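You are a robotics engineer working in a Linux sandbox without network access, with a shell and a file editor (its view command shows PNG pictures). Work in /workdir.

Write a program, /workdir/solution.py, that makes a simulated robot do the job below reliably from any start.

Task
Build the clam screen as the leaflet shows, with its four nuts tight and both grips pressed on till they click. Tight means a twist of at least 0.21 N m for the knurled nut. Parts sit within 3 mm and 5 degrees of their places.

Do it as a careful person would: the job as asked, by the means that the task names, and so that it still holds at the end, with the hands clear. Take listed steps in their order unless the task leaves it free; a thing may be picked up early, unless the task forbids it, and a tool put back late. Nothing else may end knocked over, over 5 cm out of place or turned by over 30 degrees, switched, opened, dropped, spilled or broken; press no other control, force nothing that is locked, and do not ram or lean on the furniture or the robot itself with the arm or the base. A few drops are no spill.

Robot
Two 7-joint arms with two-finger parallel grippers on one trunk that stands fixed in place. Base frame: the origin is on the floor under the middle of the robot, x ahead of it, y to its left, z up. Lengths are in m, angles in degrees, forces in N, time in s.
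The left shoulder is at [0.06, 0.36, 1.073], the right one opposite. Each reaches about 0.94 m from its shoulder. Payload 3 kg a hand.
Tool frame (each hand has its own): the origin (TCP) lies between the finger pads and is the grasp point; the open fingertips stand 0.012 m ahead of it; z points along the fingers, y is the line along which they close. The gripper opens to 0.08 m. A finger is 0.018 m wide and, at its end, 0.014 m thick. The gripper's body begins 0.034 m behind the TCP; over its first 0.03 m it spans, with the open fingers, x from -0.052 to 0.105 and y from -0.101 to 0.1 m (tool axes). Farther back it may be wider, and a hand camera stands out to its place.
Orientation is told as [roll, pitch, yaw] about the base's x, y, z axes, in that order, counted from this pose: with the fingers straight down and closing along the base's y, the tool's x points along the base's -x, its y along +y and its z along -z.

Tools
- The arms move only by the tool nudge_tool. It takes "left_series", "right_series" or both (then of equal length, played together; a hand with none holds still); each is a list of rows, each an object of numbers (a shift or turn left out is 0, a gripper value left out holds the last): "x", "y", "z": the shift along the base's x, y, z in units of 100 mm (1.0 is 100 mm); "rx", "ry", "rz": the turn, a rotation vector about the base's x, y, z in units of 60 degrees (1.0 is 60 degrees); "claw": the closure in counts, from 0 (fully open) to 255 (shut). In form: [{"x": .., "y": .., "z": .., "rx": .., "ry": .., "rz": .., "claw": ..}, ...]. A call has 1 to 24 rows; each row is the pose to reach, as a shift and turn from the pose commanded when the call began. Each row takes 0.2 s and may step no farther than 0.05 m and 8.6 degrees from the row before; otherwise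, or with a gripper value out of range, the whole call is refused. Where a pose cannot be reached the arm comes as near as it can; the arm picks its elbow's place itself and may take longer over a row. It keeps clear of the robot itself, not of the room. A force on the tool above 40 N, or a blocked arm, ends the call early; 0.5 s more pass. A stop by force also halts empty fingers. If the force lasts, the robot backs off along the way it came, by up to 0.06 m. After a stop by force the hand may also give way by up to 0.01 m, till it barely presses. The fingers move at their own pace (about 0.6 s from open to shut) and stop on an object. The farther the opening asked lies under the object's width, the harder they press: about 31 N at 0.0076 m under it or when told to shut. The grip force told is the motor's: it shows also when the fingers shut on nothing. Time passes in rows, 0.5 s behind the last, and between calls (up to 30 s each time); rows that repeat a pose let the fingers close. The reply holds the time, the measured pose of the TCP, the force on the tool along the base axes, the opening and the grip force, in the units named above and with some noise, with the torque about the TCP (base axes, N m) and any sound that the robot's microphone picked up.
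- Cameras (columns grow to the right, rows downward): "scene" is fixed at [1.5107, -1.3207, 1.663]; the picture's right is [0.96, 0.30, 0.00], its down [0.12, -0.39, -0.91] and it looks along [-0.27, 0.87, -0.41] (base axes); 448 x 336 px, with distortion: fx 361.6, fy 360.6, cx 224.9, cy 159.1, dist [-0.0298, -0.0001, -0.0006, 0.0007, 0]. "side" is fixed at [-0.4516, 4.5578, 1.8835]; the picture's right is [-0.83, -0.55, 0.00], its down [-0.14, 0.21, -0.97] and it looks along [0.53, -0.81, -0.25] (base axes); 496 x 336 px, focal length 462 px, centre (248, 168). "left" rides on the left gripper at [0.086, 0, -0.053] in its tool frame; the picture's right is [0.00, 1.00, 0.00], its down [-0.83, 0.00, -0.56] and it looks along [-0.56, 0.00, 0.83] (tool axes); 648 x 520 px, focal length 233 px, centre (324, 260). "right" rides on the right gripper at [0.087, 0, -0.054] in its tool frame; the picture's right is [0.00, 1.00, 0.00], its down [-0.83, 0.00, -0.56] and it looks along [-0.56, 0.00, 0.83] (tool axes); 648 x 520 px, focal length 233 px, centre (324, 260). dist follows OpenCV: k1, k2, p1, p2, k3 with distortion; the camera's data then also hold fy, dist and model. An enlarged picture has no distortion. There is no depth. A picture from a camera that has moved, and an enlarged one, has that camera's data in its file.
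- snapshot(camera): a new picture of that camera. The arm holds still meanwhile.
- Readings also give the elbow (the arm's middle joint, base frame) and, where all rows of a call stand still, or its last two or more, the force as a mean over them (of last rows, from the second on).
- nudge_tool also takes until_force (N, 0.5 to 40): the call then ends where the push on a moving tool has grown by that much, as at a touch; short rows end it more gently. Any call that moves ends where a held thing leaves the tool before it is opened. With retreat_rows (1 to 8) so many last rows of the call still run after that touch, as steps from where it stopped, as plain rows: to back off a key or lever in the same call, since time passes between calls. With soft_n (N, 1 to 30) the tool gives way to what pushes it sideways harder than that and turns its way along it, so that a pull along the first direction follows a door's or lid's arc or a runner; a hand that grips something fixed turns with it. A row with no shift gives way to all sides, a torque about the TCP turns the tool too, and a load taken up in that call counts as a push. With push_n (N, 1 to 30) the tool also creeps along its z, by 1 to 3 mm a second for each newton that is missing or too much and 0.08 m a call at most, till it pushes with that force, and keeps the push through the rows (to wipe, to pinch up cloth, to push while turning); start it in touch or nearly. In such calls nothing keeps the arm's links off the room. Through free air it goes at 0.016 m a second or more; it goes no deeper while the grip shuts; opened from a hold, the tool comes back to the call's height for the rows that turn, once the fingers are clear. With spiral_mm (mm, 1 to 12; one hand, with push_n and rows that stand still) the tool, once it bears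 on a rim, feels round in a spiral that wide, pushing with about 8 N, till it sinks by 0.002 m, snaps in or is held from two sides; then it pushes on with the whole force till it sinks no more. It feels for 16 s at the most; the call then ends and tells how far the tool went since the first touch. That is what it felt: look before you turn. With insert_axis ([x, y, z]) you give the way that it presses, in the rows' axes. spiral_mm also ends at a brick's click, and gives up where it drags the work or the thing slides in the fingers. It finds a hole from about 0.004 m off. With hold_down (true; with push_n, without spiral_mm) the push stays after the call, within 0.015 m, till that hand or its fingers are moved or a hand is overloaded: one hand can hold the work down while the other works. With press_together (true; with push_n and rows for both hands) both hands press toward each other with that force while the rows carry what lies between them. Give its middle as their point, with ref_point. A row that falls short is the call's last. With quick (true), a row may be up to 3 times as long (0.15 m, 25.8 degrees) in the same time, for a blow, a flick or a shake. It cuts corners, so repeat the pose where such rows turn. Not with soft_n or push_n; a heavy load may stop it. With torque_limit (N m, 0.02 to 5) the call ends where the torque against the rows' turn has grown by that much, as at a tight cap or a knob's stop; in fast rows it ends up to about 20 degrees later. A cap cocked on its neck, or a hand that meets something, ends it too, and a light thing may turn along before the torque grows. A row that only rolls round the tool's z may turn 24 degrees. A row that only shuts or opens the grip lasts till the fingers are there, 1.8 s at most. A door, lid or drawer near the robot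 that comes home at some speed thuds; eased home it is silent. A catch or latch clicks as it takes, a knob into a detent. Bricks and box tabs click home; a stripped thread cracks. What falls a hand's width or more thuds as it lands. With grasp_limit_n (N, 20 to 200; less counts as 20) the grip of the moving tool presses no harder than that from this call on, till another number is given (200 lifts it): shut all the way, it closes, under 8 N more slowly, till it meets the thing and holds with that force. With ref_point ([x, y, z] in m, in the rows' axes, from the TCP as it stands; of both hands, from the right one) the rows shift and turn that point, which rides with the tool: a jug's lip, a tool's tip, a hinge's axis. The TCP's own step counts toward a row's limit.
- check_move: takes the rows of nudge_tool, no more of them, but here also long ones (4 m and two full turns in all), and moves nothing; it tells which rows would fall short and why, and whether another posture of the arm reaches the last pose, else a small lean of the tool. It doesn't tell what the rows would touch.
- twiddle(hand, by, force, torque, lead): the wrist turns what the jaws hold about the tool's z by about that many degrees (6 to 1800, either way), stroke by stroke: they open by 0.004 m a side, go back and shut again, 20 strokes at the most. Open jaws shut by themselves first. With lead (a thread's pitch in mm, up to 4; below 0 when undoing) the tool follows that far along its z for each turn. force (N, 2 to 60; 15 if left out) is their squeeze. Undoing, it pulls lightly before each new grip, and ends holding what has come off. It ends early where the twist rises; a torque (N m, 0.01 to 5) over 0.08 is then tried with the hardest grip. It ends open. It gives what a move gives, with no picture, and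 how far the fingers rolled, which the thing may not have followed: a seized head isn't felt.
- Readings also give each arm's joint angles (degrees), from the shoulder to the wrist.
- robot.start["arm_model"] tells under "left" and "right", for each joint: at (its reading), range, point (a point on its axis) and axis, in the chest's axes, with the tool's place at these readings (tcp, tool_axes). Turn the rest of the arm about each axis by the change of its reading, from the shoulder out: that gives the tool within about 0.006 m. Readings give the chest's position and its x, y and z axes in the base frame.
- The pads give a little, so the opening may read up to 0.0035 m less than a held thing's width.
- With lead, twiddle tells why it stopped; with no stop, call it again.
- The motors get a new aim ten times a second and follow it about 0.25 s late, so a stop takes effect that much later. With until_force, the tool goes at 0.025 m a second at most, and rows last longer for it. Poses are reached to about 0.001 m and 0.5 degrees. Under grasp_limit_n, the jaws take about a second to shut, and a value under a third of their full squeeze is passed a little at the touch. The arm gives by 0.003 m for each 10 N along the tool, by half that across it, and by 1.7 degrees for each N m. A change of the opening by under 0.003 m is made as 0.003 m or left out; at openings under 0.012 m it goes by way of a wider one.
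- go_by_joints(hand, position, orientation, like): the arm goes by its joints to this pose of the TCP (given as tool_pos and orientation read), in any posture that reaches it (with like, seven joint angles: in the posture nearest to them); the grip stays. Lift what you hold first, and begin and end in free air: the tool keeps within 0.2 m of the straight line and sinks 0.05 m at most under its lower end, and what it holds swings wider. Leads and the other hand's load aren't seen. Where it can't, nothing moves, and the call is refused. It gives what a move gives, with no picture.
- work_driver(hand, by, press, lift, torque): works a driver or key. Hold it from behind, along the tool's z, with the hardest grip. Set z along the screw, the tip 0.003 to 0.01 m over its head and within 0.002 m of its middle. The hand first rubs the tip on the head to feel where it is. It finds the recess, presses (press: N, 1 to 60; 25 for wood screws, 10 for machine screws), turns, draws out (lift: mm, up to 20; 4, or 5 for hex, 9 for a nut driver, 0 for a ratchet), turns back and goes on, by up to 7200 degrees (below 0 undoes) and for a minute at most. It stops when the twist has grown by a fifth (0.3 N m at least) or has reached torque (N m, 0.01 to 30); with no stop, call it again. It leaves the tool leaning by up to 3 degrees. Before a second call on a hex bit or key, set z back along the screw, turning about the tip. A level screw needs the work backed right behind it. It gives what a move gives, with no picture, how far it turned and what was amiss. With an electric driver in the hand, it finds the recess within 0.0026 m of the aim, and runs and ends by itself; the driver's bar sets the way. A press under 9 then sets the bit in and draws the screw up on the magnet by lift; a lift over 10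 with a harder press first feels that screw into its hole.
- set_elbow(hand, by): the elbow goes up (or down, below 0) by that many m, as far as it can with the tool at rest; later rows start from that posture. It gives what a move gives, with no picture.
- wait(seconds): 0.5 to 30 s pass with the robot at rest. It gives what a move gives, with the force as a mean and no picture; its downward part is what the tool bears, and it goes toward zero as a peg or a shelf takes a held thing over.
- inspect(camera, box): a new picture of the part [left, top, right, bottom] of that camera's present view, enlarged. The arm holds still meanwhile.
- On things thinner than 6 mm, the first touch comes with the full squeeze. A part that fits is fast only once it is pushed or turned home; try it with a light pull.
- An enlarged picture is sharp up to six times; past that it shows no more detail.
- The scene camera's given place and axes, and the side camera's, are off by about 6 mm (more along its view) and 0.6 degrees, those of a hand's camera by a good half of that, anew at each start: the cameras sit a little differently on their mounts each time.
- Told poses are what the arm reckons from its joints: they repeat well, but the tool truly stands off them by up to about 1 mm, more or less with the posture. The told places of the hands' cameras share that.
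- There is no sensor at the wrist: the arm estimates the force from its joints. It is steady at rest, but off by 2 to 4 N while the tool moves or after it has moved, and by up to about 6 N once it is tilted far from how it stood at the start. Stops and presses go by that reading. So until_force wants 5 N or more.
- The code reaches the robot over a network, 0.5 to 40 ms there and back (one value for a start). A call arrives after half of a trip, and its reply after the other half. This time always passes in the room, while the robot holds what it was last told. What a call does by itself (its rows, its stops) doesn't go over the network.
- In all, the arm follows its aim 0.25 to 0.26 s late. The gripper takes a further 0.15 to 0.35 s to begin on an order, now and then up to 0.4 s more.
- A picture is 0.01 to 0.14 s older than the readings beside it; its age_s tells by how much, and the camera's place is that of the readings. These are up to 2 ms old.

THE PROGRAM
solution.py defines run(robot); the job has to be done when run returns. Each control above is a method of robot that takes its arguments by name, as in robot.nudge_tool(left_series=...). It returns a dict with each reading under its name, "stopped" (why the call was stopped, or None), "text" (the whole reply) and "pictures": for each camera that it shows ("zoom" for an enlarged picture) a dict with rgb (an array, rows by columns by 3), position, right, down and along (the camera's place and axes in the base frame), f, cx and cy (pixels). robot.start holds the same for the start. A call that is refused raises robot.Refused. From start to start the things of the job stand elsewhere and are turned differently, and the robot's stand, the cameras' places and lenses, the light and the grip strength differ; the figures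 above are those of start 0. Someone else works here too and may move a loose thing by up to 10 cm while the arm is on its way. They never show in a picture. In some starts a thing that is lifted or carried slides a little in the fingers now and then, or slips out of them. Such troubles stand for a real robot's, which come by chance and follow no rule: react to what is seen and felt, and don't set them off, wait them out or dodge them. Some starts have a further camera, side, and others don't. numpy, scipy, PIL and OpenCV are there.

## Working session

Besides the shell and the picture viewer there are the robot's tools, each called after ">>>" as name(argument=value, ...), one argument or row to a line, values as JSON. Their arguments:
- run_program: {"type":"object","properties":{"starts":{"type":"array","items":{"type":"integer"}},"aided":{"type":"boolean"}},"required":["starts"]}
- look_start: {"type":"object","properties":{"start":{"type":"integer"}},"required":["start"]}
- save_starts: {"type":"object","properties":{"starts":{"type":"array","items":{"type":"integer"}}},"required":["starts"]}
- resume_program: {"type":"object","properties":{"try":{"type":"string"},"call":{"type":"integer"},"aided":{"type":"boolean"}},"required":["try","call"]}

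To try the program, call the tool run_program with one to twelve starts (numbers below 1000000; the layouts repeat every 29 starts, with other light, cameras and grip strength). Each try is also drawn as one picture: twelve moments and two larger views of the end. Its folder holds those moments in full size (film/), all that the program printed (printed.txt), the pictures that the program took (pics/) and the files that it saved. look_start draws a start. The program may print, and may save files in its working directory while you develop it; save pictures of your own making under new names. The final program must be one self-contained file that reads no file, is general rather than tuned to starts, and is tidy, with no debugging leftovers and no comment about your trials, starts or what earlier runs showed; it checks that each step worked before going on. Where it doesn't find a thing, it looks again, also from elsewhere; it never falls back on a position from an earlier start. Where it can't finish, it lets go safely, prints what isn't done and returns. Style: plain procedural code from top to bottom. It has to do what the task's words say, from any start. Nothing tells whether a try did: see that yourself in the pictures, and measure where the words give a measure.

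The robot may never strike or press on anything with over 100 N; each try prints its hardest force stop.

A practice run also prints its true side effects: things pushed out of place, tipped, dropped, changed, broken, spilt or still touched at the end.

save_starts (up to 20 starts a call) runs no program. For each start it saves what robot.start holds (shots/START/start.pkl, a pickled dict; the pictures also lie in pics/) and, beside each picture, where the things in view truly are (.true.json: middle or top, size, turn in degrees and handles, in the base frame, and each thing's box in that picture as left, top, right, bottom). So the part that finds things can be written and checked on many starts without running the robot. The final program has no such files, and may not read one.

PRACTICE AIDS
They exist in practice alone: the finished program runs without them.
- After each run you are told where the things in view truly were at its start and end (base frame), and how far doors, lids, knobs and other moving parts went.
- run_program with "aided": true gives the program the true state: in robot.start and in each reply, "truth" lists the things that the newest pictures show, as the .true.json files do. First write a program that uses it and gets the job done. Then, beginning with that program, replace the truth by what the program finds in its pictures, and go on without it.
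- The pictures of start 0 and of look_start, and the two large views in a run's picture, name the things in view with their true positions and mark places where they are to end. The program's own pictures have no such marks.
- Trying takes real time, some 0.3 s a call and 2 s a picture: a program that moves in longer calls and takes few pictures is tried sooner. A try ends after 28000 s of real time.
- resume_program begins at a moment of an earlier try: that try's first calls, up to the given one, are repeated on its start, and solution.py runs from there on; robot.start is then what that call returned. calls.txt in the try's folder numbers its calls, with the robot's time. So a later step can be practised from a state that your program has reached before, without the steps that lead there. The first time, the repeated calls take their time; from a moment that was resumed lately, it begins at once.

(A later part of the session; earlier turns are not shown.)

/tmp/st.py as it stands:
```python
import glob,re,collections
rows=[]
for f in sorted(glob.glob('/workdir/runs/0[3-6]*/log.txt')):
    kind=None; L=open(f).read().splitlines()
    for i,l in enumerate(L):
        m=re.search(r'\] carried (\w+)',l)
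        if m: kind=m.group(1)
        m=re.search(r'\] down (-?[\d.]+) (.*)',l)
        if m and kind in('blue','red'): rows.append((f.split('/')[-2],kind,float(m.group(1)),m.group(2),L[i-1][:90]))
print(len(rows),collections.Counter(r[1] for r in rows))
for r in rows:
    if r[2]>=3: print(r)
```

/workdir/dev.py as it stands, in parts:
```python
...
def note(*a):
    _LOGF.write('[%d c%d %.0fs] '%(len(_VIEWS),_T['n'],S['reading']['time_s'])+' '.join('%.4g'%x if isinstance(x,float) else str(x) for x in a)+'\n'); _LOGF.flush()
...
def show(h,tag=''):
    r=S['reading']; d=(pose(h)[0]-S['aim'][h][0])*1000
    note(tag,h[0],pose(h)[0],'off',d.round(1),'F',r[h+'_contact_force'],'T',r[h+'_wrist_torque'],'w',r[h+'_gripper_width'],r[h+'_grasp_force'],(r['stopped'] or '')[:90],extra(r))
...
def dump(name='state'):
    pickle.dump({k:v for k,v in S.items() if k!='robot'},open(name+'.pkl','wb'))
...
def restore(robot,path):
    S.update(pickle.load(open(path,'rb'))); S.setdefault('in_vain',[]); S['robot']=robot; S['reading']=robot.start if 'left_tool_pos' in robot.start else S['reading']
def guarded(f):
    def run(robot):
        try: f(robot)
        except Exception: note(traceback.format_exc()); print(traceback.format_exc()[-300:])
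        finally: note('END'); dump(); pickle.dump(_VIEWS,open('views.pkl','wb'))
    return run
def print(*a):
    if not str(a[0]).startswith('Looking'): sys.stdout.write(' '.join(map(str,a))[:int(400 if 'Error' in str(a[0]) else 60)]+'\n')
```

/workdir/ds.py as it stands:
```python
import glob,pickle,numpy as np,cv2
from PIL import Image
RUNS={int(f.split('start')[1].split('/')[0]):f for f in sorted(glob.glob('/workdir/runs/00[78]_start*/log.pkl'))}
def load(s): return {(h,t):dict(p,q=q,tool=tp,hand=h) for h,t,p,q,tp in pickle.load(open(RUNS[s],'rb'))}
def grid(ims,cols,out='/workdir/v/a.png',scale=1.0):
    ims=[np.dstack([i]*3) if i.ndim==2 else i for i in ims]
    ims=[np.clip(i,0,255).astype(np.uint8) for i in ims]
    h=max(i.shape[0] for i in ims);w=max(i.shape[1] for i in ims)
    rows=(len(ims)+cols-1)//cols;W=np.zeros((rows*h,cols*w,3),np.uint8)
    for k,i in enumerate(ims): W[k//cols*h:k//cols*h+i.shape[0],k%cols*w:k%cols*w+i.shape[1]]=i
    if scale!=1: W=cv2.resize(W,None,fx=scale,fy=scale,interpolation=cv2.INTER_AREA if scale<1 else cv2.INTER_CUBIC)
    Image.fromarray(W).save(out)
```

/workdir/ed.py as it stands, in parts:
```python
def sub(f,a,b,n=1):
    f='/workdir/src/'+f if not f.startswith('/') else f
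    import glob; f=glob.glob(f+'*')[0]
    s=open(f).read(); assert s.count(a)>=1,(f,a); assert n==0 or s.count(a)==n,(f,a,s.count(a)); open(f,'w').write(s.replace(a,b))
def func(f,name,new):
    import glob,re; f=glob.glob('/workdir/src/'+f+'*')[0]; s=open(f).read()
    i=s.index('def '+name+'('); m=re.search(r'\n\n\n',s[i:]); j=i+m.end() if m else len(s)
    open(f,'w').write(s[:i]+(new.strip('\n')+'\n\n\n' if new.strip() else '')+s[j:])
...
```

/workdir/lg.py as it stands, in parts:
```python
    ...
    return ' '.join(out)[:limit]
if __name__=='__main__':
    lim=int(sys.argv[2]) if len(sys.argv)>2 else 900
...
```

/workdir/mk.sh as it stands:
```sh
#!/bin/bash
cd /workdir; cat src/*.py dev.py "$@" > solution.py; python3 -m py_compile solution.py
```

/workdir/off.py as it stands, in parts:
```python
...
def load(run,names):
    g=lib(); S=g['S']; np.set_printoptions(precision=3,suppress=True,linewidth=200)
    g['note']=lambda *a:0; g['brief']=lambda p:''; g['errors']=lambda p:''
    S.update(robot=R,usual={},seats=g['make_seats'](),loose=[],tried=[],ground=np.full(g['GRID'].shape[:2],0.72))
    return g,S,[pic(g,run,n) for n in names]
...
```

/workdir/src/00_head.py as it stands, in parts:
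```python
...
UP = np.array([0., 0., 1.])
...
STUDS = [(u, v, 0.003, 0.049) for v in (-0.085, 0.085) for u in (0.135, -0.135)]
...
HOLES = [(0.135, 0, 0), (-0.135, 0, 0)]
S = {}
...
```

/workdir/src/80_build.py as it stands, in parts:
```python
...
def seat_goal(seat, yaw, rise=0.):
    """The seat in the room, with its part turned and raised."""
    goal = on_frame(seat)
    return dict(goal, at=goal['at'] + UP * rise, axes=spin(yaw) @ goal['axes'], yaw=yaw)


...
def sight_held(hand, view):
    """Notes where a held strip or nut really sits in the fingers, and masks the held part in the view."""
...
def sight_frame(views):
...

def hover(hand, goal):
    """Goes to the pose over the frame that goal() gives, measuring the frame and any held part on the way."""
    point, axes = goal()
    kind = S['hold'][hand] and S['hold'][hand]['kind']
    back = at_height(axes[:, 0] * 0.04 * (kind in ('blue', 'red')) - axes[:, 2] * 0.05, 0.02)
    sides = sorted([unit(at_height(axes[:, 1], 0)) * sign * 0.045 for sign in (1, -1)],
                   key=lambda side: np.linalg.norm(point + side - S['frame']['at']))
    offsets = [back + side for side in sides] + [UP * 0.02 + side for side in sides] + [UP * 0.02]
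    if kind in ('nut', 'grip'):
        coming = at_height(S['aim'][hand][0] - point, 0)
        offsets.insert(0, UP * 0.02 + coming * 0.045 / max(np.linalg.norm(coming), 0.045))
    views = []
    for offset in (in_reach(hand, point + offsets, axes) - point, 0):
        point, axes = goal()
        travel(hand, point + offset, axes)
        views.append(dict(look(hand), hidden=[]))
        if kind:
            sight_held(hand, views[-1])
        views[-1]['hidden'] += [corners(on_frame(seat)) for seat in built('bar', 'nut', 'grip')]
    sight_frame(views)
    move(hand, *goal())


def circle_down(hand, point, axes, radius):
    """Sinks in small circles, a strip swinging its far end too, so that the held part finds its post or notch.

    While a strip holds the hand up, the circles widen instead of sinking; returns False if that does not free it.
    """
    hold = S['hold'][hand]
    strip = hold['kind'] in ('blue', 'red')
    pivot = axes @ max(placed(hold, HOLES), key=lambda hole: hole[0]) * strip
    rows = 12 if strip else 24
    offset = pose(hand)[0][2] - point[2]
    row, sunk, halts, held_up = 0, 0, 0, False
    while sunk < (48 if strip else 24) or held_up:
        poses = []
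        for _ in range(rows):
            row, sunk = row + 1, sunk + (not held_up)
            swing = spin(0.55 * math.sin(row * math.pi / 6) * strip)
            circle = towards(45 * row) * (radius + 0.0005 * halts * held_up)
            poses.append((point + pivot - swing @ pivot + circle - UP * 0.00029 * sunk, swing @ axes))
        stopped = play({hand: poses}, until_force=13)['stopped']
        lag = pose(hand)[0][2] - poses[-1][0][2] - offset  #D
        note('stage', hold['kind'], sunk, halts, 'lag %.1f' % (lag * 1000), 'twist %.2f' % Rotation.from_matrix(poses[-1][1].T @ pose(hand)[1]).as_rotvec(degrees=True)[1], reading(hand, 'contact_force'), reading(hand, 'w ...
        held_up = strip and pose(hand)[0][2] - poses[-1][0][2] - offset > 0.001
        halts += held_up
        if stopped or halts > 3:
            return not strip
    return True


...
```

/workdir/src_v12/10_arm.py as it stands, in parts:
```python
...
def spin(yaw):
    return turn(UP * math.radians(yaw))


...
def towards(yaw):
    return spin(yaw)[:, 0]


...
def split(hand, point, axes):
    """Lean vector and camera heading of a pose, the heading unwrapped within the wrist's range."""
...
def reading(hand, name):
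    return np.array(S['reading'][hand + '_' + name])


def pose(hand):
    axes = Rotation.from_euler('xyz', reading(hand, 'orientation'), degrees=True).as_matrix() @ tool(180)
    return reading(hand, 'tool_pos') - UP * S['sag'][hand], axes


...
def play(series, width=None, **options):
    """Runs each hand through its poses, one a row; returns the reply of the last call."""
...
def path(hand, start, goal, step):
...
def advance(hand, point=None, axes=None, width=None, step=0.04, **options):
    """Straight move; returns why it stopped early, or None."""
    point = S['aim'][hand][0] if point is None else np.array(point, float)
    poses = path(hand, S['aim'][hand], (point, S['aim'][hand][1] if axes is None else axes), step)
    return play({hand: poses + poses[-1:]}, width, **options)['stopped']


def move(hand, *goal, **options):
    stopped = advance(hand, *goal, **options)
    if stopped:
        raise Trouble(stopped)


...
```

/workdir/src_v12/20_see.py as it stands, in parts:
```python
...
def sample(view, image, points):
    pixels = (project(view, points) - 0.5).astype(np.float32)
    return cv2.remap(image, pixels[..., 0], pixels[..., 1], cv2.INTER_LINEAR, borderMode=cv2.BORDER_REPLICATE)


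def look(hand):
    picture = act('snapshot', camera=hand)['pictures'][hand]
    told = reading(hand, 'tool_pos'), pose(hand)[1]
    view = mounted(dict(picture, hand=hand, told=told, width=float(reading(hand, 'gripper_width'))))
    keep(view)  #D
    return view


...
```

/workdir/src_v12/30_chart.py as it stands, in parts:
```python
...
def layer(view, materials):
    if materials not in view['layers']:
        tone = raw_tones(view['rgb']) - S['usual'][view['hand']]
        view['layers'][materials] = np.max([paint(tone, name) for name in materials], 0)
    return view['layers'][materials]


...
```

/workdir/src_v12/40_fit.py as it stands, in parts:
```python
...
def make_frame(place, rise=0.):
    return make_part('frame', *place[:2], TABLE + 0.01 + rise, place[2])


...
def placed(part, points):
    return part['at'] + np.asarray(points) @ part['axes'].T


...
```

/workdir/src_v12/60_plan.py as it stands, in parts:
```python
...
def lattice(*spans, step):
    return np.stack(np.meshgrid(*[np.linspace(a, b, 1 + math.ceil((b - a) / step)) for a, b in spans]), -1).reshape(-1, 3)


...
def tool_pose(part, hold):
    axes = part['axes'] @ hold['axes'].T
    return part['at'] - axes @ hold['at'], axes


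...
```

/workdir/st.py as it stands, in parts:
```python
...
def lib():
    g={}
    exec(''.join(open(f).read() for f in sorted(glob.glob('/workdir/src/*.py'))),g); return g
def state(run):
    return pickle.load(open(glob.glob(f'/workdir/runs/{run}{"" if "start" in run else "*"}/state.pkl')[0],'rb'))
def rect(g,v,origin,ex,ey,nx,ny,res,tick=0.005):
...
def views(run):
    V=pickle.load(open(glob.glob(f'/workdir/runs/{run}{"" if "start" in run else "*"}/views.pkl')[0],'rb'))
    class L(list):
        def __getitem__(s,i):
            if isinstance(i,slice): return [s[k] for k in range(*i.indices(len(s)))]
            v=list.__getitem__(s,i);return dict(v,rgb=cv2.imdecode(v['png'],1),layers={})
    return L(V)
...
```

>>> resume_program(
  try="062_start1411",
  call=200,
  aided=true,
)

```text
start 1411: the program ran to its end; ended at 462 s after 22 calls; force stops 0; side effects: none; picture: runs/064_start1411/film.png
truly, at the start (base frame, m): screen frame middle [0.784, -0.124, 0.749], turned -94.0 degrees; notched strip middle [0.73, 0.129, 0.74], turned 0.0 degrees; clamp strip middle [0.73, 0.183, 0.736], turned 0.0 degrees; notched strip middle [0.73, 0.237, 0.74], turned 0.0 degrees; clamp strip middle [0.738, 0.333, 0.732], turned 168.0 degrees; screen bar middle [0.589, -0.405, 0.738], turned 1.0 degrees; screen bar middle [0.632, -0.404, 0.738], turned 1.0 degrees; screen bar middle [0.675, -0.403, 0.738], turned 1.0 degrees; screen bar middle [0.718, -0.402, 0.738], turned 1.0 degrees; screen bar middle [0.761, -0.401, 0.738], turned 1.0 degrees; screen bar middle [0.804, -0.4, 0.738], turned 1.0 degrees; screen bar middle [0.849, -0.399, 0.738], turned -179.0 degrees; hand grip middle [0.833, 0.073, 0.732], turned -3.0 degrees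; hand grip middle [0.625, -0.117, 0.732], turned -87.0 degrees; knurled nut middle [0.617, 0.074, 0.729], turned -150.0 degrees; knurled nut middle [0.639, 0.005, 0.729], turned -149.0 degrees
truly, at the end (base frame, m): screen frame middle [0.635, -0.06, 0.749], turned -89.0 degrees; notched strip middle [0.55, -0.061, 0.76], turned 91.0 degrees; clamp strip middle [0.73, 0.183, 0.736], turned 0.0 degrees; notched strip middle [0.721, -0.058, 0.748], turned -89.0 degrees; clamp strip middle [0.687, 0.361, 0.724], turned 168.0 degrees; screen bar middle [0.589, -0.405, 0.738], turned 1.0 degrees; screen bar middle [0.632, -0.404, 0.738], turned 1.0 degrees; screen bar middle [0.675, -0.403, 0.738], turned 1.0 degrees; screen bar middle [0.718, -0.402, 0.738], turned 1.0 degrees; screen bar middle [0.761, -0.401, 0.738], turned 1.0 degrees; screen bar middle [0.804, -0.4, 0.738], turned 1.0 degrees; screen bar middle [0.849, -0.399, 0.738], turned -179.0 degrees; hand grip middle [0.629, -0.625, 0.732], turned -105.0 degrees; knurled nut middle [0.651, -0.547, 0.729], turned -163.0 degrees; knurled nut middle [0.586, -0.554, 0.729], turned -67.0 degrees; strip rest middle [0.73, 0.21, 0.726], turned -90.0 degrees
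 sight_frame([view])
    ~~~~~~~~~~~^^^^^^^^
  File "solutio
```

```bash
cd /workdir && cat $(ls -d runs/*_start1411 | tail -1)/log.txt | cut -c1-250
```

```text
[1 c2 423s] held blue [ 0.5892 -0.0217  0.8183] y91.15 t1.8 seen 1.00 miss 0.03 shift [-0.27 -1.68  4.78] [0.   1.69 0.14]
[1 c2 423s] carried blue E2,-0,3 y-0 t1 w 0.0218 35.4
[2 c4 425s] held blue [ 0.5479 -0.0628  0.8038] y92.08 t-0.5 seen 0.68 miss 0.04 shift [-0.04  0.42 -0.65] [-0.   -0.62 -0.21]
[2 c4 425s] carried blue E1,-0,1 y-0 t1 w 0.0218 34.9
[2 c4 425s] frame frame [ 0.6346 -0.059   0.73  ] y91.31 t0.0 seen 0.96 miss 0.66 E-2,-1,0 y-0 t0
[2 c4 425s] BIASED 0.001 -0.001
[2 c6 427s] entry l [ 0.5507 -0.0102  0.797 ] off [ 0.6 -0.3 -0.1] F [-0.6, -0.2, -1.9] T [0.03, 0.02, 0.03] w 0.0218 35.3  
[2 c7 430s] stage blue 12 0 lag 1.1 twist 0.27 [ 1.1 -0.1  0.3] [ 0.34  0.06 -0.03] False
[2 c8 433s] stage blue 12 1 lag 0.4 twist 0.07 [-0.9 -1.1 -1.5] [ 0.05  0.22 -0.31] False
[2 c9 436s] stage blue 24 1 lag 2.0 twist 0.27 [ 1.5 -1.   1.1] [ 0.43  0.15 -0.06] False
[2 c10 439s] stage blue 24 2 lag 0.4 twist 0.07 [-2.2 -0.1 -2. ] [-0.02  0.04 -0.27] False
[2 c11 442s] stage blue 36 2 lag 3.0 twist 0.37 [0.9 0.5 3. ] [ 0.13  0.07 -0.05] False
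[2 c12 445s] stage blue 36 3 lag -0.6 twist 0.17 [-2.9 -0.9 -2.5] [-0.03  0.13  0.06] False
[2 c13 448s] stage blue 48 3 lag 0.4 twist -0.03 [-1.  -0.6 -2.6] [ 0.    0.04 -0.03] False
[2 c13 448s] felt 26.4 [-1.  -0.6 -2.6]
[2 c14 450s] down 13.6 [-0.7 -0.3 -8.4] True
[3 c15 450s] before [('screen frame', [0.635, -0.059, 0.749], -89.0, 0), ('notched strip', [0.55, -0.06, 0.759], 91.0, 4), ('notched strip', [0.72, -0.058, 0.748], -90.0, 0)]
[4 c16 450s] held blue [ 0.5486 -0.0608  0.7622] y90.60 t1.9 seen 0.72 miss 0.82 shift [-0.61 -0.49 -0.16] [0.01 2.43 0.18]
[4 c16 450s] carried blue E1,1,-3 y0 t4 w 0.0218 35.2
[4 c17 451s] levelled 18.7 l [ 0.5498 -0.0102  0.7743] off [-0.3 -0.7  0.8] F [1.1, -1.2, -11.3] T [0.27, 0.1, -0.16] w 0.0218 34.9  
[5 c19 454s] held blue [ 0.5483 -0.0619  0.8223] y90.56 t2.2 seen 0.55 miss 0.71 shift [-0.38 -0.52  2.41] [0.05 1.65 0.83]
[5 c19 454s] carried blue E2,2,-6 y0 t12 w 0.0228 35.0
[5 c19 454s] frame frame [ 0.6412 -0.0569  0.73  ] y88.19 t0.0 seen 0.79 miss 0.87 E-12,2,0 y4 t16
[5 c22 462s] Traceback (most recent call last):
  File "solution.py", line 2122, in run
    try: f(robot)
         ~^^^^^^^
  File "solution.py", line 2148, in _exp
    put_in('left',S['seats'][1],0)
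    ~~~~~~^^^^^^^^^^^^^^^^^^^^^^^^
  File "solution.py", line 1765, in put_in
    draw_out(hand, seat, pose_over, clear + 0.02)
    ~~~~~~~~^^^^^^^^^^^^^^^^^^^^^^^^^^^^^^^^^^^^^
  File "solution.py", line 2143, in draw_out
    _draw_out(*a)
    ~~~~~~~~~^^^^
  File "solution.py", line 1737, in draw_out
    sight_frame([view])
    ~~~~~~~~~~~^^^^^^^^
  File "solution.py", line 2132, in sight_frame
    _sight_frame(views)
    ~~~~~~~~~~~~^^^^^^^
  File "solution.py", line 1667, in sight_frame
    raise Trouble('the frame is not where it was seen')
<run_path>.Trouble: the frame is not where it was seen

[5 c22 462s] END
```

```bash
cd /workdir && cat > t_b.py <<'P'
# collect the hover view pairs of strips from the logged runs
from st import *
import re
out=[]
for f in sorted(glob.glob('runs/0[4-6]*/log.txt')):
    run=f.split('/')[1]
    if not os.path.exists(f'runs/{run}/views.pkl') or run[:3] in('063','064'): continue
    L=open(f).read().splitlines(); idx=[]
    for i,l in enumerate(L):
        if '] frame frame' in l and i>3 and re.search(r'carried (blue|red)',L[i-1]):
            n=int(l[1:].split()[0]); nxt=[x for x in L[i+1:i+6] if '] down' in x or '] felt' in x]
            idx.append((n,re.search(r'carried (\w+)',L[i-1]).group(1),' '.join(x.split('] ',1)[1].split('[')[0] for x in nxt)))
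    if not idx: continue
    V=pickle.load(open(f'runs/{run}/views.pkl','rb')); St=pickle.load(open(f'runs/{run}/state.pkl','rb'))
    for n,kind,res in idx:
        if n<len(V): out.append(dict(run=run,n=n,kind=kind,res=res,views=V[n-2:n],after=V[n]['frame'],hold_after=V[n]['held'],S={k:St[k] for k in St if k not in('ground','top','loose','tried','reading')}))
pickle.dump(out,open('/tmp/hovers.pkl','wb')); print(len(out))
P
python3 t_b.py; sed -n '/^def in_sight/,/^def chart/p;/^def layer/,/^def table_top/p' src/30_chart.py; df -h /tmp | tail -1
```

```text
177
def in_sight(view, points):
    """Which points lie in the picture and aren't hidden by the hand or by the view's `hidden` shapes."""
    origin, axes = view['tool']
    free = np.zeros(view['rgb'].shape[:2], np.uint8)
    free[2:-2, 2:-2] = 1
    half = view['width'] / 2
    shapes = [[(x, sign * (half + y), z) for x in (-0.013, 0.013) for y, z in
               ((-0.004, 0.017), (0.017, 0.017), (-0.004, -0.02), (0.034, -0.036), (0.004, -0.036))] for sign in (1, -1)]
    shapes.append([(x, y, z) for x in (-0.06, 0.033) for y in (-0.11, 0.11) for z in (-0.029, -0.05)])
    for shape in [origin + np.array(shape) @ axes.T for shape in shapes] + view.get('hidden', []):
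        outline = project(view, shape)
        cv2.fillConvexPoly(free, cv2.convexHull(np.clip(outline, -2e4, 2e4).astype(np.int32)), 0)
    return (sample(view, free, points) > 0) & ((points - view['eye']) @ view['axes'][:, 2] > 0.01)


def ramp(value, low, high):
    return np.clip((value - low) / (high - low), 0, 1)


def paint(tone, name):
    """How much the tones look like a material, from 0 to 1."""
    red, cool, light = tone[..., 0], tone[..., 1], tone[..., 2]
    if name == 'red':
        return ramp(red, 0.45, 0.8)
    if name == 'blue':
        return ramp(cool - 0.5 * red, 0.45, 0.8)
    if name == 'brass':
        return ramp(-cool - 0.8 * np.maximum(red - 0.15, 0), 0.15, 0.4)
    plain = ramp(np.abs(red), 0.35, 0.2)
    if name == 'black':
        return ramp(-light, 0.6, 0.9) * plain * ramp(cool, -0.1, 0.0)
    if name == 'dark':
        return plain * (ramp(-light, 0.2, 1.4) + ramp(cool, -0.02, 0.25) * ramp(-light, 0.3, 0.6)) * 0.6
    if name == 'steel':
        return ramp(cool, 0.02, 0.1) * ramp(cool - 0.5 * red, 0.65, 0.5) * plain * ramp(light, -1.0, -0.65)
    return ramp(np.hypot(red, cool), 0.09, 0.05) * ramp(light, -1.0, -0.7)


def chart(views, z, *materials):
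def layer(view, materials):
    if materials not in view['layers']:
        tone = raw_tones(view['rgb']) - S['usual'][view['hand']]
        view['layers'][materials] = np.max([paint(tone, name) for name in materials], 0)
    return view['layers'][materials]


def table_top(views):
/dev/vda        252G   23G   59G  29% /
```

```bash
cd /workdir && cat > t_c.py <<'P'
from st import *
from PIL import Image, ImageDraw
g=lib(); g['note']=lambda *a:None; g['brief']=lambda p:''; g['errors']=lambda p:''
H=pickle.load(open('/tmp/hovers.pkl','rb'))
def load(h):
    g['S'].update(h['S']); g['S']['robot']=R
    vs=[dict(v,rgb=cv2.imdecode(v['png'],1),layers={}) for v in h['views']]
    for s,f in zip(g['S']['seats'],vs[-1]['filled']): s['filled']=f
    return vs
if __name__=='__main__':
    tiles=[]
    for h in H[::2]:
        vs=load(h); v=vs[-1]; fr=h['after']
        tips=g['placed'](fr,[(u,w,hh) for u,w,_,hh in g['STUDS']])
        tip=tips[np.linalg.norm(tips-v['eye'],axis=1).argmin()]
        im=rect(g,v,tip,v['tool'][1][:,1]*[1,1,0],g['unit'](v['tool'][1][:,0]*[1,1,0]),150,150,0.00012,0.002)
        a=Image.fromarray(im); ImageDraw.Draw(a).text((2,2),h['run'][-4:]+' '+h['res'][:22].replace('felt','').replace('down',''),fill=(255,255,0)); tiles.append(np.array(a))
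    while len(tiles)%12: tiles.append(np.zeros_like(tiles[0]))
    Image.fromarray(np.vstack([np.hstack(tiles[i:i+12]) for i in range(0,len(tiles),12)])).save('/tmp/b.png')
P
python3 t_c.py
```

```text
(no output)
```

View /tmp/b.png

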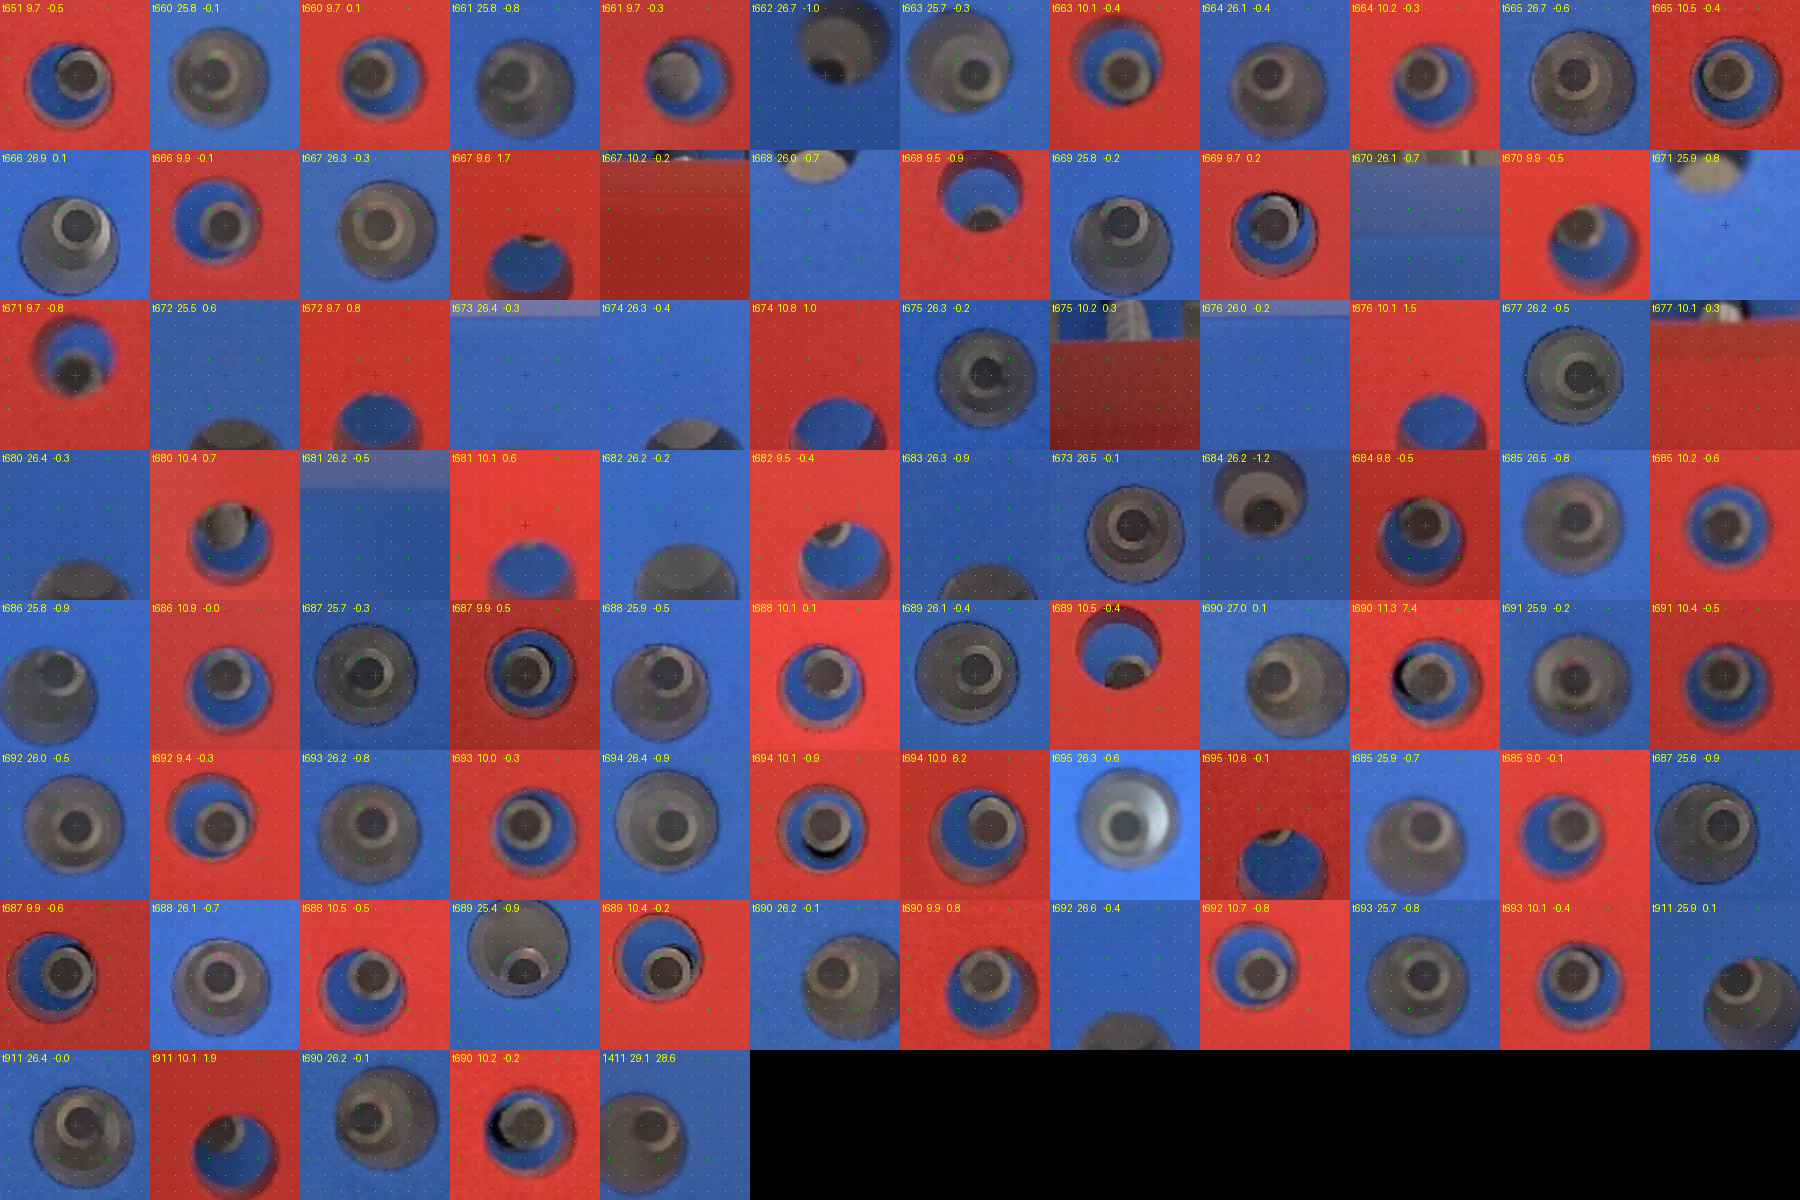

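```bash
cd /workdir && sed -n '/^def lattice/,/^def stamp/p' src/60_plan.py && cat > t_d.py <<'P'
from t_c import *
exec('''
def stud_score(view, guess, kind):
    middles = guess + lattice((-0.004, 0.004), (-0.004, 0.004), (0, 0), step=0.0002)
    spokes = np.array([towards(a) for a in range(0, 360, 15)])
    grey = view['rgb'][..., :2].mean(2).astype(np.float32)
    inner, outer = (sample(view, grey, middles[:, None] + spokes * radius) for radius in (0.0016, 0.0026))
    bare = sample(view, layer(view, ('blue', 'red')), middles[:, None] + spokes * 0.0024) < 0.3
    score = (np.clip(1 - inner / np.maximum(outer, 1), -0.15, 0.15) / 0.15 * bare).mean(1)
    return middles, score
''',g)
tiles=[];rows=[]
for h in H:
    vs=load(h); v=vs[-1]; fr=h['after']
    tips=g['placed'](fr,[(u,w,hh) for u,w,_,hh in g['STUDS']])
    tip=tips[np.linalg.norm(tips-v['eye'],axis=1).argmin()]
    m,s=g['stud_score'](v,tip,h['kind'])
    best=m[s>s.max()-0.03].mean(0); d=best-tip
    rival=s[np.linalg.norm(m-best,axis=1)>0.0015].max()
    ex,ey=g['unit'](v['tool'][1][:,1]*[1,1,0]),g['unit'](v['tool'][1][:,0]*[1,1,0])
    im=rect(g,v,tip,ex,ey,110,110,0.00015,0.5)
    cv2.circle(im,(int(55+d@ex/0.00015),int(55-d@ey/0.00015)),14,(0,255,0) if s.max()>0.55 else (255,255,255),1)
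    a=Image.fromarray(im); ImageDraw.Draw(a).text((2,2),h['run'][-3:]+' %.2f %.2f'%(s.max(),rival),fill=(255,255,0)); tiles.append((s.max(),np.array(a)))
    rows.append((s.max(),d@ex*1000,d@ey*1000,h['run'],h['kind'],h['res']))
tiles=[t for _,t in sorted(tiles,key=lambda t:-t[0])]
while len(tiles)%17: tiles.append(np.zeros_like(tiles[0]))
Image.fromarray(np.vstack([np.hstack(tiles[i:i+17]) for i in range(0,len(tiles),17)])).save('/tmp/b.png')
ok=[r for r in rows if r[0]>0.55]; print(len(ok),len(rows),np.std([r[1:3] for r in ok],0),np.mean([r[1:3] for r in ok],0))
for r in sorted(ok,key=lambda r:-np.hypot(r[1],r[2]))[:10]: print('%.2f %.1f %.1f'%r[:3],*r[3:])
P
python3 t_d.py
```

```text
def lattice(*spans, step):
    return np.stack(np.meshgrid(*[np.linspace(a, b, 1 + math.ceil((b - a) / step)) for a, b in spans]), -1).reshape(-1, 3)


def stamp(top, points):
128 177 [0.82605921 0.42143926] [-0.05154606  0.02643387]
1.00 -2.9 -0.3 062_start1411 blue felt 29.1  down 28.6 
0.61 -1.5 2.0 055_start689 blue felt 26.4  down -0.6 
0.63 -1.5 -1.6 051_start680 red felt 10.4  down 0.7 
1.00 -2.1 0.2 055_start686 blue felt 25.8  down -0.9 
1.00 -1.4 1.5 055_start684 blue felt 26.2  down -1.2 
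0.98 2.0 0.0 055_start694 red felt 10.5  down -0.6 
0.93 2.0 0.2 055_start694 red felt 10.0  down 6.2 
1.00 1.7 -0.1 055_start690 red felt 9.4  down 0.3 
1.00 -1.4 -0.9 062_start1411 blue felt 26.3  down -0.3 
1.00 -1.7 0.1 059_start692 red felt 10.7  down -0.8 
```

View /tmp/b.png

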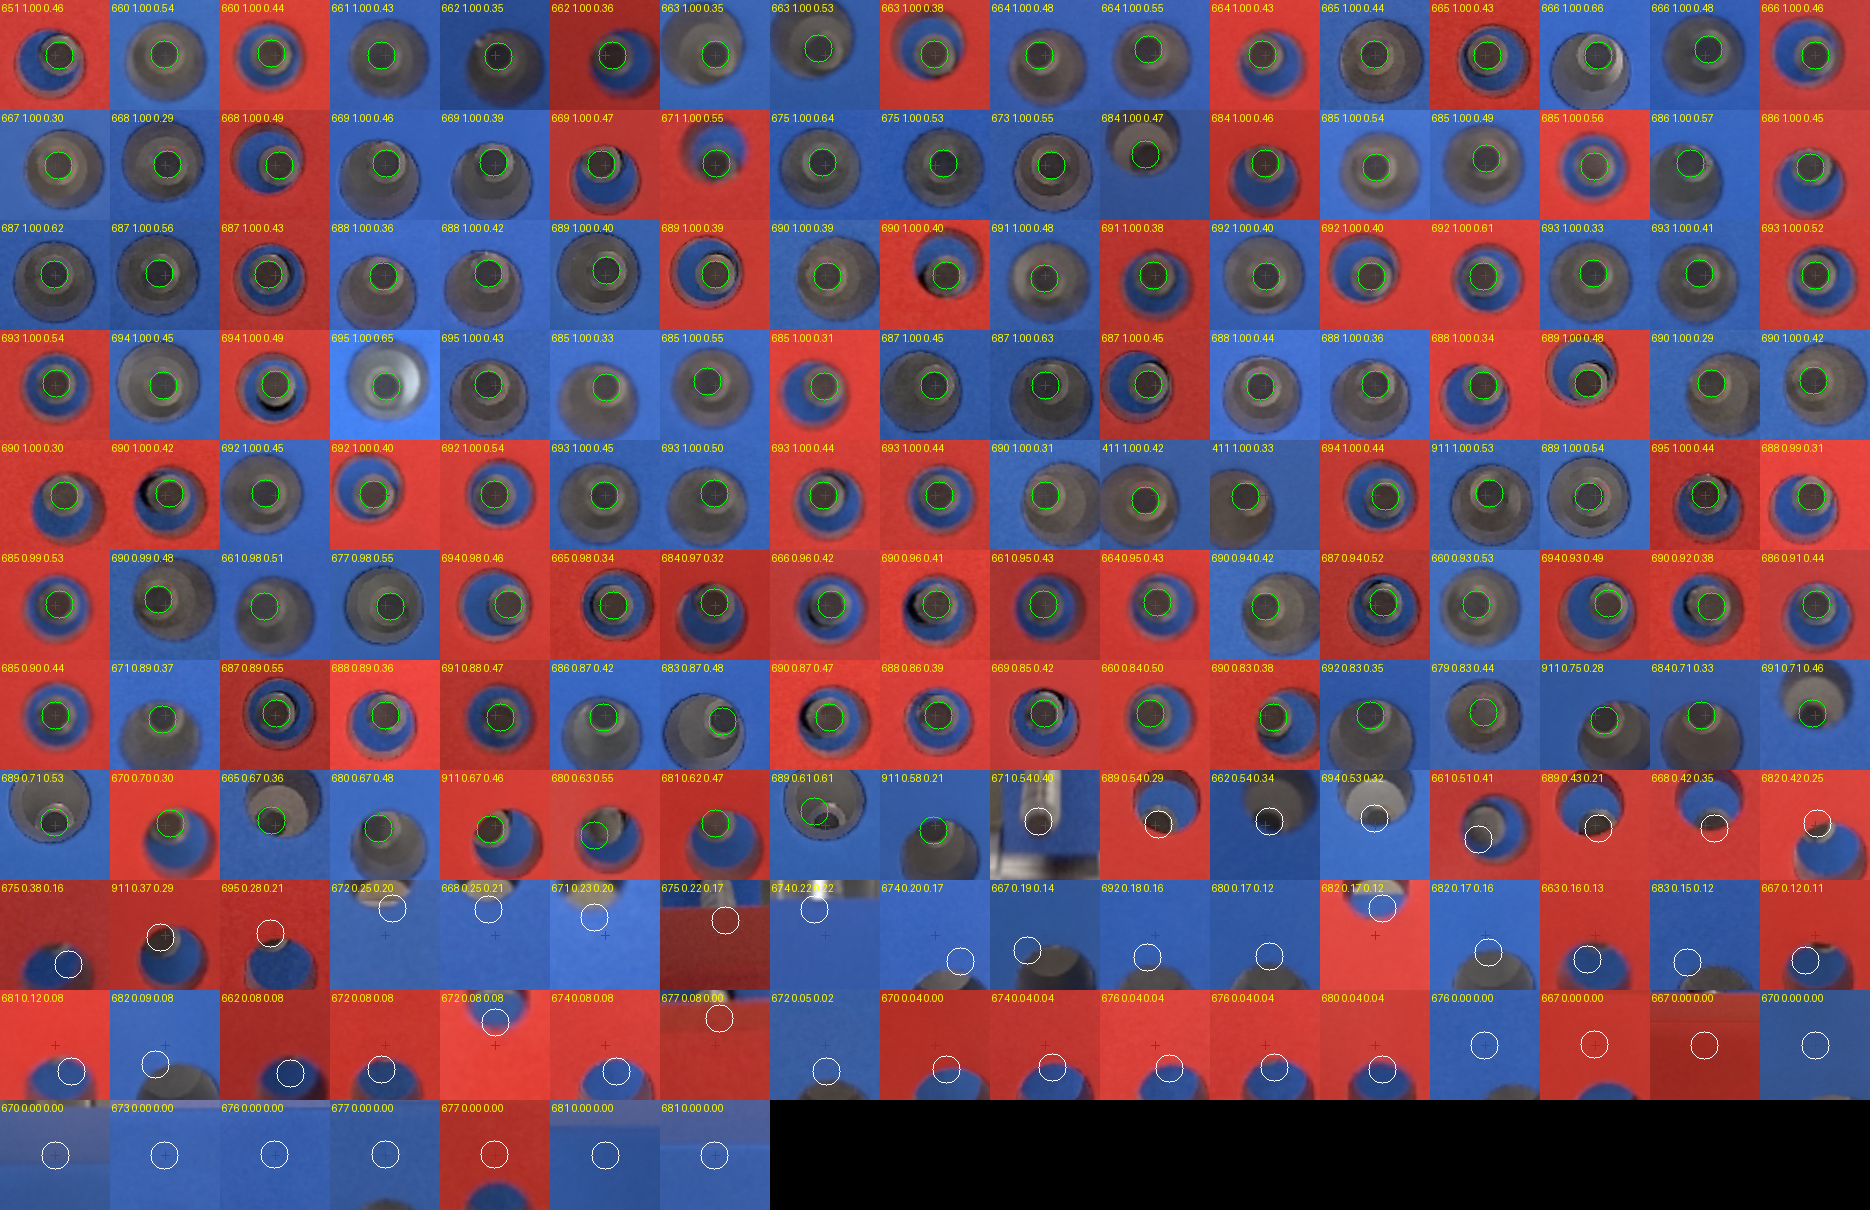

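```bash
cd /workdir && python3 - <<'P'
from ed import *
func('80','circle_down','''
def circle_down(hand, point, axes, radius):
    """Sinks in small circles, a strip swinging its far end too, so that the held part finds its post or notch.

    Returns False as soon as an end of a strip is held up, as by the tip of a stud.
    """
    def lag(goal):
        return (pose(hand)[0] - goal[0] + holes @ (pose(hand)[1] - goal[1]).T)[:, 2]

    strip = S['hold'][hand]['kind'] in ('blue', 'red')
    holes = placed(S['hold'][hand], HOLES)
    pivot = axes @ holes[holes[:, 0].argmax()] * strip
    poses = []
    for i in range(1, 49 if strip else 25):
        swing = spin(0.55 * math.sin(i * math.pi / 6) * strip)
        poses.append((point + pivot - swing @ pivot + towards(45 * i) * radius - UP * 0.00029 * i, swing @ axes))
    usual = lag((point, axes))
    for stage in [poses[i:i + 12] for i in range(0, 48, 12)] if strip else [poses]:
        stopped = play({hand: stage}, until_force=13)['stopped']
        if strip: note('stage', S['hold'][hand]['kind'], 'lag', ((lag(stage[-1]) - usual)[np.argsort(-holes[:, 0])] * 1000).round(1), reading(hand, 'contact_force'), bool(stopped))  #D
        if strip and (stopped or (lag(stage[-1]) - usual).max() > 0.0018):
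            return False
    return True
''')
sub('80','''def hover(hand, goal):''','''def sight_stud(view):
    """Shifts the frame to where a stud's tip, a dark disc in a light ring, shows through the hole of the held strip."""
    tips = placed(S['frame'], [(u, v, tip) for u, v, _, tip in STUDS])
    guess = tips[np.linalg.norm(tips - view['eye'], axis=1).argmin()]
    shifts = lattice((-0.004, 0.004), (-0.004, 0.004), (0, 0), step=0.0002)
    spokes = np.array([towards(a) for a in range(0, 360, 15)])
    grey = view['rgb'][..., :2].mean(2).astype(np.float32)
    disc, rim = (sample(view, grey, guess + shifts[:, None] + spokes * radius) for radius in (0.0016, 0.0026))
    bare = sample(view, layer(view, ('blue', 'red')), guess + shifts[:, None] + spokes * 0.0024) < 0.3
    score = (np.clip((1 - disc / np.maximum(rim, 1)) / 0.15, -1, 1) * bare).mean(1)
    note('stud %.2f' % score.max(), (shifts[score > score.max() - 0.03].mean(0) * 1000).round(1))  #D
    if score.max() > 0.75:
        S['frame'] = dict(S['frame'], at=S['frame']['at'] + shifts[score > score.max() - 0.03].mean(0))


def hover(hand, goal):''')
sub('80',"""    sight_frame(views)
    move(hand, *goal())""","""    sight_frame(views)
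    if kind in ('blue', 'red'):
        sight_stud(views[-1])
    move(hand, *goal())""")
P
cat > t_e.py <<'P'
from t_c import *
rows=[]
for h in H:
    vs=load(h); v=vs[-1]; g['S']['frame']=fr=h['after']
    g['sight_stud'](v); d=g['S']['frame']['at']-fr['at']
    if not d.any() or not h['hold_after']: continue
    T=v['truth']; tf=[t for t in T if t['name']=='screen frame']
    p,a=v['tool']; at=p+a@h['hold_after']['at']
    ts=[t for t in T if t['name'].endswith('strip') and np.linalg.norm(t['centre']-at)<0.01]
    if not tf or not ts: continue
    rel=(tf[0]['centre']-fr['at'])-(ts[0]['centre']-at)
    rows.append((d@fr['axes'][:,1],rel@fr['axes'][:,1],d@fr['axes'][:,0],rel@fr['axes'][:,0]))
r=np.array(rows)*1000; print(len(r))
for i in (0,2): print('slope',np.polyfit(r[:,i],r[:,i+1],1).round(2),'sd before %.2f after %.2f'%(r[:,i+1].std(),(r[:,i+1]-r[:,i]).std()))
P
python3 t_e.py; sed -n '/^def draw_out/,/^def draw_rack/p' src/80_build.py
```

```text
4
slope [ 1.11 -0.71] sd before 2.25 after 0.68
slope [-0.23  0.05] sd before 0.68 after 0.72
def draw_out(hand, seat, pose_over, clear):
    """Draws the held part up out of its seat; a strip is levelled first, for one that is askew wedges on its studs."""
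    strip = seat['kind'] in ('blue', 'red')
    if strip:
        sight_held(hand, look(hand))
        level = placed(carried(hand), HOLES)[:, 2].max() - on_frame(seat)['at'][2]
        move(hand, *pose_over(level), step=0.002)
        show(hand, 'levelled %.1f' % (level * 1000))  #D
    low = pose(hand)[0]
    move(hand, at_height(low, pose_over(clear)[0][2]), step=0.005)
    if strip:
        view = look(hand)
        sight_held(hand, view)
        view['hidden'] += [corners(on_frame(bar)) for bar in built('bar')]
        try:
            sight_frame([view])
        except Trouble:
            advance(hand, low, step=0.003, until_force=8)
            let_go(hand, 0.007)
            raise


def put_in(hand, seat, yaw):
    """Lowers the held part into its seat, a nut as far as its thread and a grip part of the way, and lets go."""
    def pose_over(rise):
        return tool_pose(seat_goal(seat, yaw, rise), S['hold'][hand])

    # Heights over the seat: where the part meets its stud, notch or peg, how far it is lowered, and how far it must get.
    entry, end, enough = {'blue': (0.039, -0.001, 0.003), 'red': (0.023, -0.001, 0.003), 'bar': (0.010, 0, 0.0045),
                          'nut': (0.014, 0.004, 0.0095), 'grip': (0.023, 0.008, 0.013)}[seat['kind']]
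    clear = 0.795 - corners(on_frame(seat))[:, 2].min()
    S['tried'].append((hand, *pose_over(0)))
    for radius in (0.0008, 0.0013, 0.0018):
        hover(hand, lambda: pose_over(clear))
        if not advance(hand, *pose_over(entry + 0.001), step=0.005, until_force=12):
            show(hand, 'entry')  #D
            if circle_down(hand, *pose_over(entry + 0.001), radius):
                note('felt %.1f' % ((pose(hand)[0][2] - pose_over(0)[0][2]) * 1000), reading(hand, 'contact_force'))  #D
                advance(hand, *pose_over(end), step=0.003, until_force=8)
        note('down %.1f' % ((pose(hand)[0][2] - pose_over(0)[0][2]) * 1000), reading(hand, 'contact_force'), bool(S['reading'].get('stopped')))  #D
        check_hold(hand)
        if pose(hand)[0][2] - pose_over(0)[0][2] < enough:
            break
        draw_out(hand, seat, pose_over, clear + 0.02)
    else:
        raise Trouble('a %s does not go into its seat' % NAME[seat['kind']])
    seat['filled'] = True
    S['tried'] = []
    if seat['kind'] == 'red':
        # Pushed outwards against its studs, a clamp strip cannot ride on the shoulders of the bars.
        outward = unit(at_height(on_frame(seat)['at'] - S['frame']['at'], 0))
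        advance(hand, pose_over(end)[0] + outward * 0.0018, step=0.001, until_force=9)
        show(hand, 'outward')  #D
    if seat['kind'] == 'nut':
        set_jaws(hand, 0.042)
        S['hold'][hand] = None
        screw_down(hand, seat)
    elif seat['kind'] == 'grip':
        let_go(hand, 0.02)
    else:
        let_go(hand, 0.007)
        seat['filled'] = is_seated([look(hand)], seat)
        if not seat['filled']:
            raise Trouble('a %s is not seen in its seat' % NAME[seat['kind']])


def draw_rack(hand):
```

```bash
cd /workdir && cat > t_e.py <<'P'
from t_c import *
import re
rows=[]
for h in H:
    vs=load(h); v=vs[-1]; g['S']['frame']=fr=h['after']
    g['sight_stud'](v); d=g['S']['frame']['at']-fr['at']
    if not d.any(): continue
    L=[l for l in open(f"runs/{h['run']}/log.txt") if l.startswith('[%d '%h['n'])]
    es=[re.search(r'carried \w+ E(-?\d+),(-?\d+)',l) for l in L]; ef=[re.search(r'frame frame.* E(-?\d+),(-?\d+)',l) for l in L]
    es=[m for m in es if m]; ef=[m for m in ef if m]
    if not es or not ef: continue
    rel=np.array([float(ef[0].group(i))-float(es[0].group(i)) for i in (1,2)]+[0])/1000
    rows.append((d@fr['axes'][:,1],rel@fr['axes'][:,1],d@fr['axes'][:,0],rel@fr['axes'][:,0]))
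r=np.array(rows)*1000; print(len(r))
for i in (0,2): print('slope',np.polyfit(r[:,i],r[:,i+1],1).round(2),'sd before %.2f after %.2f'%(r[:,i+1].std(),(r[:,i+1]-r[:,i]).std()),'max',np.abs(r[:,i+1]).max().round(1),np.abs(r[:,i+1]-r[:,i]).max().round(1))
P
python3 t_e.py
cat > e19.py <<'P'
def tr(tag):
    look('left'); note(tag, [(t['name'],t['centre'],t['yaw'],t['tilt']) for t in _T['truth'] if t['name'] in('screen frame','notched strip')])
def _exp(robot):
    st=robot.start; restore(robot,'/workdir/runs/062_start1411/put1.pkl')
    if 'arm_model' not in st: st.update({k:v for k,v in pickle.load(open('/workdir/shots/0/start.pkl','rb')).items() if k in('arm_model',)})
    hand='left'; seat=S['seats'][1]; S['aim'][hand]=pose(hand); S['frame']=make_frame((0.6346,-0.059,91.31))
    for _ in range(2): sight_held(hand,look(hand))
    tr('start')
    po=lambda r: tool_pose(seat_goal(seat,0,r),S['hold'][hand])
    for f in (20,20):
        advance(hand,*po(-0.001),step=0.003,until_force=f); show(hand,'pressed %.1f'%((pose(hand)[0][2]-po(0)[0][2])*1000)); tr('now')
run=guarded(_exp)
P
./mk.sh e19.py
```

```text
116
slope [ 1.01 -0.05] sd before 1.11 after 0.74 max 3.1 2.3
slope [0.54 0.  ] sd before 0.65 after 0.64 max 1.2 1.4
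```

>>> resume_program(
  try="064_start1411",
  call=214,
  aided=true,
)

```text
start 1411: the program ran to its end; ended at 453 s after 7 calls; force stops 0; side effects: cs comb0 is still touched; picture: runs/065_start1411/film.png
truly, at the start (base frame, m): screen frame middle [0.784, -0.124, 0.749], turned -94.0 degrees; notched strip middle [0.73, 0.129, 0.74], turned 0.0 degrees; clamp strip middle [0.73, 0.183, 0.736], turned 0.0 degrees; notched strip middle [0.73, 0.237, 0.74], turned 0.0 degrees; clamp strip middle [0.738, 0.333, 0.732], turned 168.0 degrees; screen bar middle [0.589, -0.405, 0.738], turned 1.0 degrees; screen bar middle [0.632, -0.404, 0.738], turned 1.0 degrees; screen bar middle [0.675, -0.403, 0.738], turned 1.0 degrees; screen bar middle [0.718, -0.402, 0.738], turned 1.0 degrees; screen bar middle [0.761, -0.401, 0.738], turned 1.0 degrees; screen bar middle [0.804, -0.4, 0.738], turned 1.0 degrees; screen bar middle [0.849, -0.399, 0.738], turned -179.0 degrees; hand grip middle [0.833, 0.073, 0.732], turned -3.0 degrees; hand grip middle [0.625, -0.117, 0.732], turned -87.0 degrees; knurled nut middle [0.617, 0.074, 0.729], turned -150.0 degrees; knurled nut middle [0.639, 0.005, 0.729], turned -149.0 degrees
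truly, at the end (base frame, m): screen frame middle [0.635, -0.06, 0.749], turned -89.0 degrees; notched strip middle [0.551, -0.061, 0.749], turned 91.0 degrees; clamp strip middle [0.73, 0.183, 0.736], turned 0.0 degrees; notched strip middle [0.72, -0.058, 0.748], turned -89.0 degrees; clamp strip middle [0.687, 0.361, 0.724], turned 168.0 degrees; screen bar middle [0.589, -0.405, 0.738], turned 1.0 degrees; screen bar middle [0.632, -0.404, 0.738], turned 1.0 degrees; screen bar middle [0.675, -0.403, 0.738], turned 1.0 degrees; screen bar middle [0.718, -0.402, 0.738], turned 1.0 degrees; screen bar middle [0.761, -0.401, 0.738], turned 1.0 degrees; screen bar middle [0.804, -0.4, 0.738], turned 1.0 degrees; screen bar middle [0.849, -0.399, 0.738], turned -179.0 degrees; hand grip middle [0.629, -0.625, 0.732], turned -105.0 degrees; knurled nut middle [0.651, -0.547, 0.729], turned -163.0 degrees; knurled nut middle [0.586, -0.554, 0.729], turned -67.0 degrees; strip rest middle [0.73, 0.21, 0.726], turned -90.0 degrees
```

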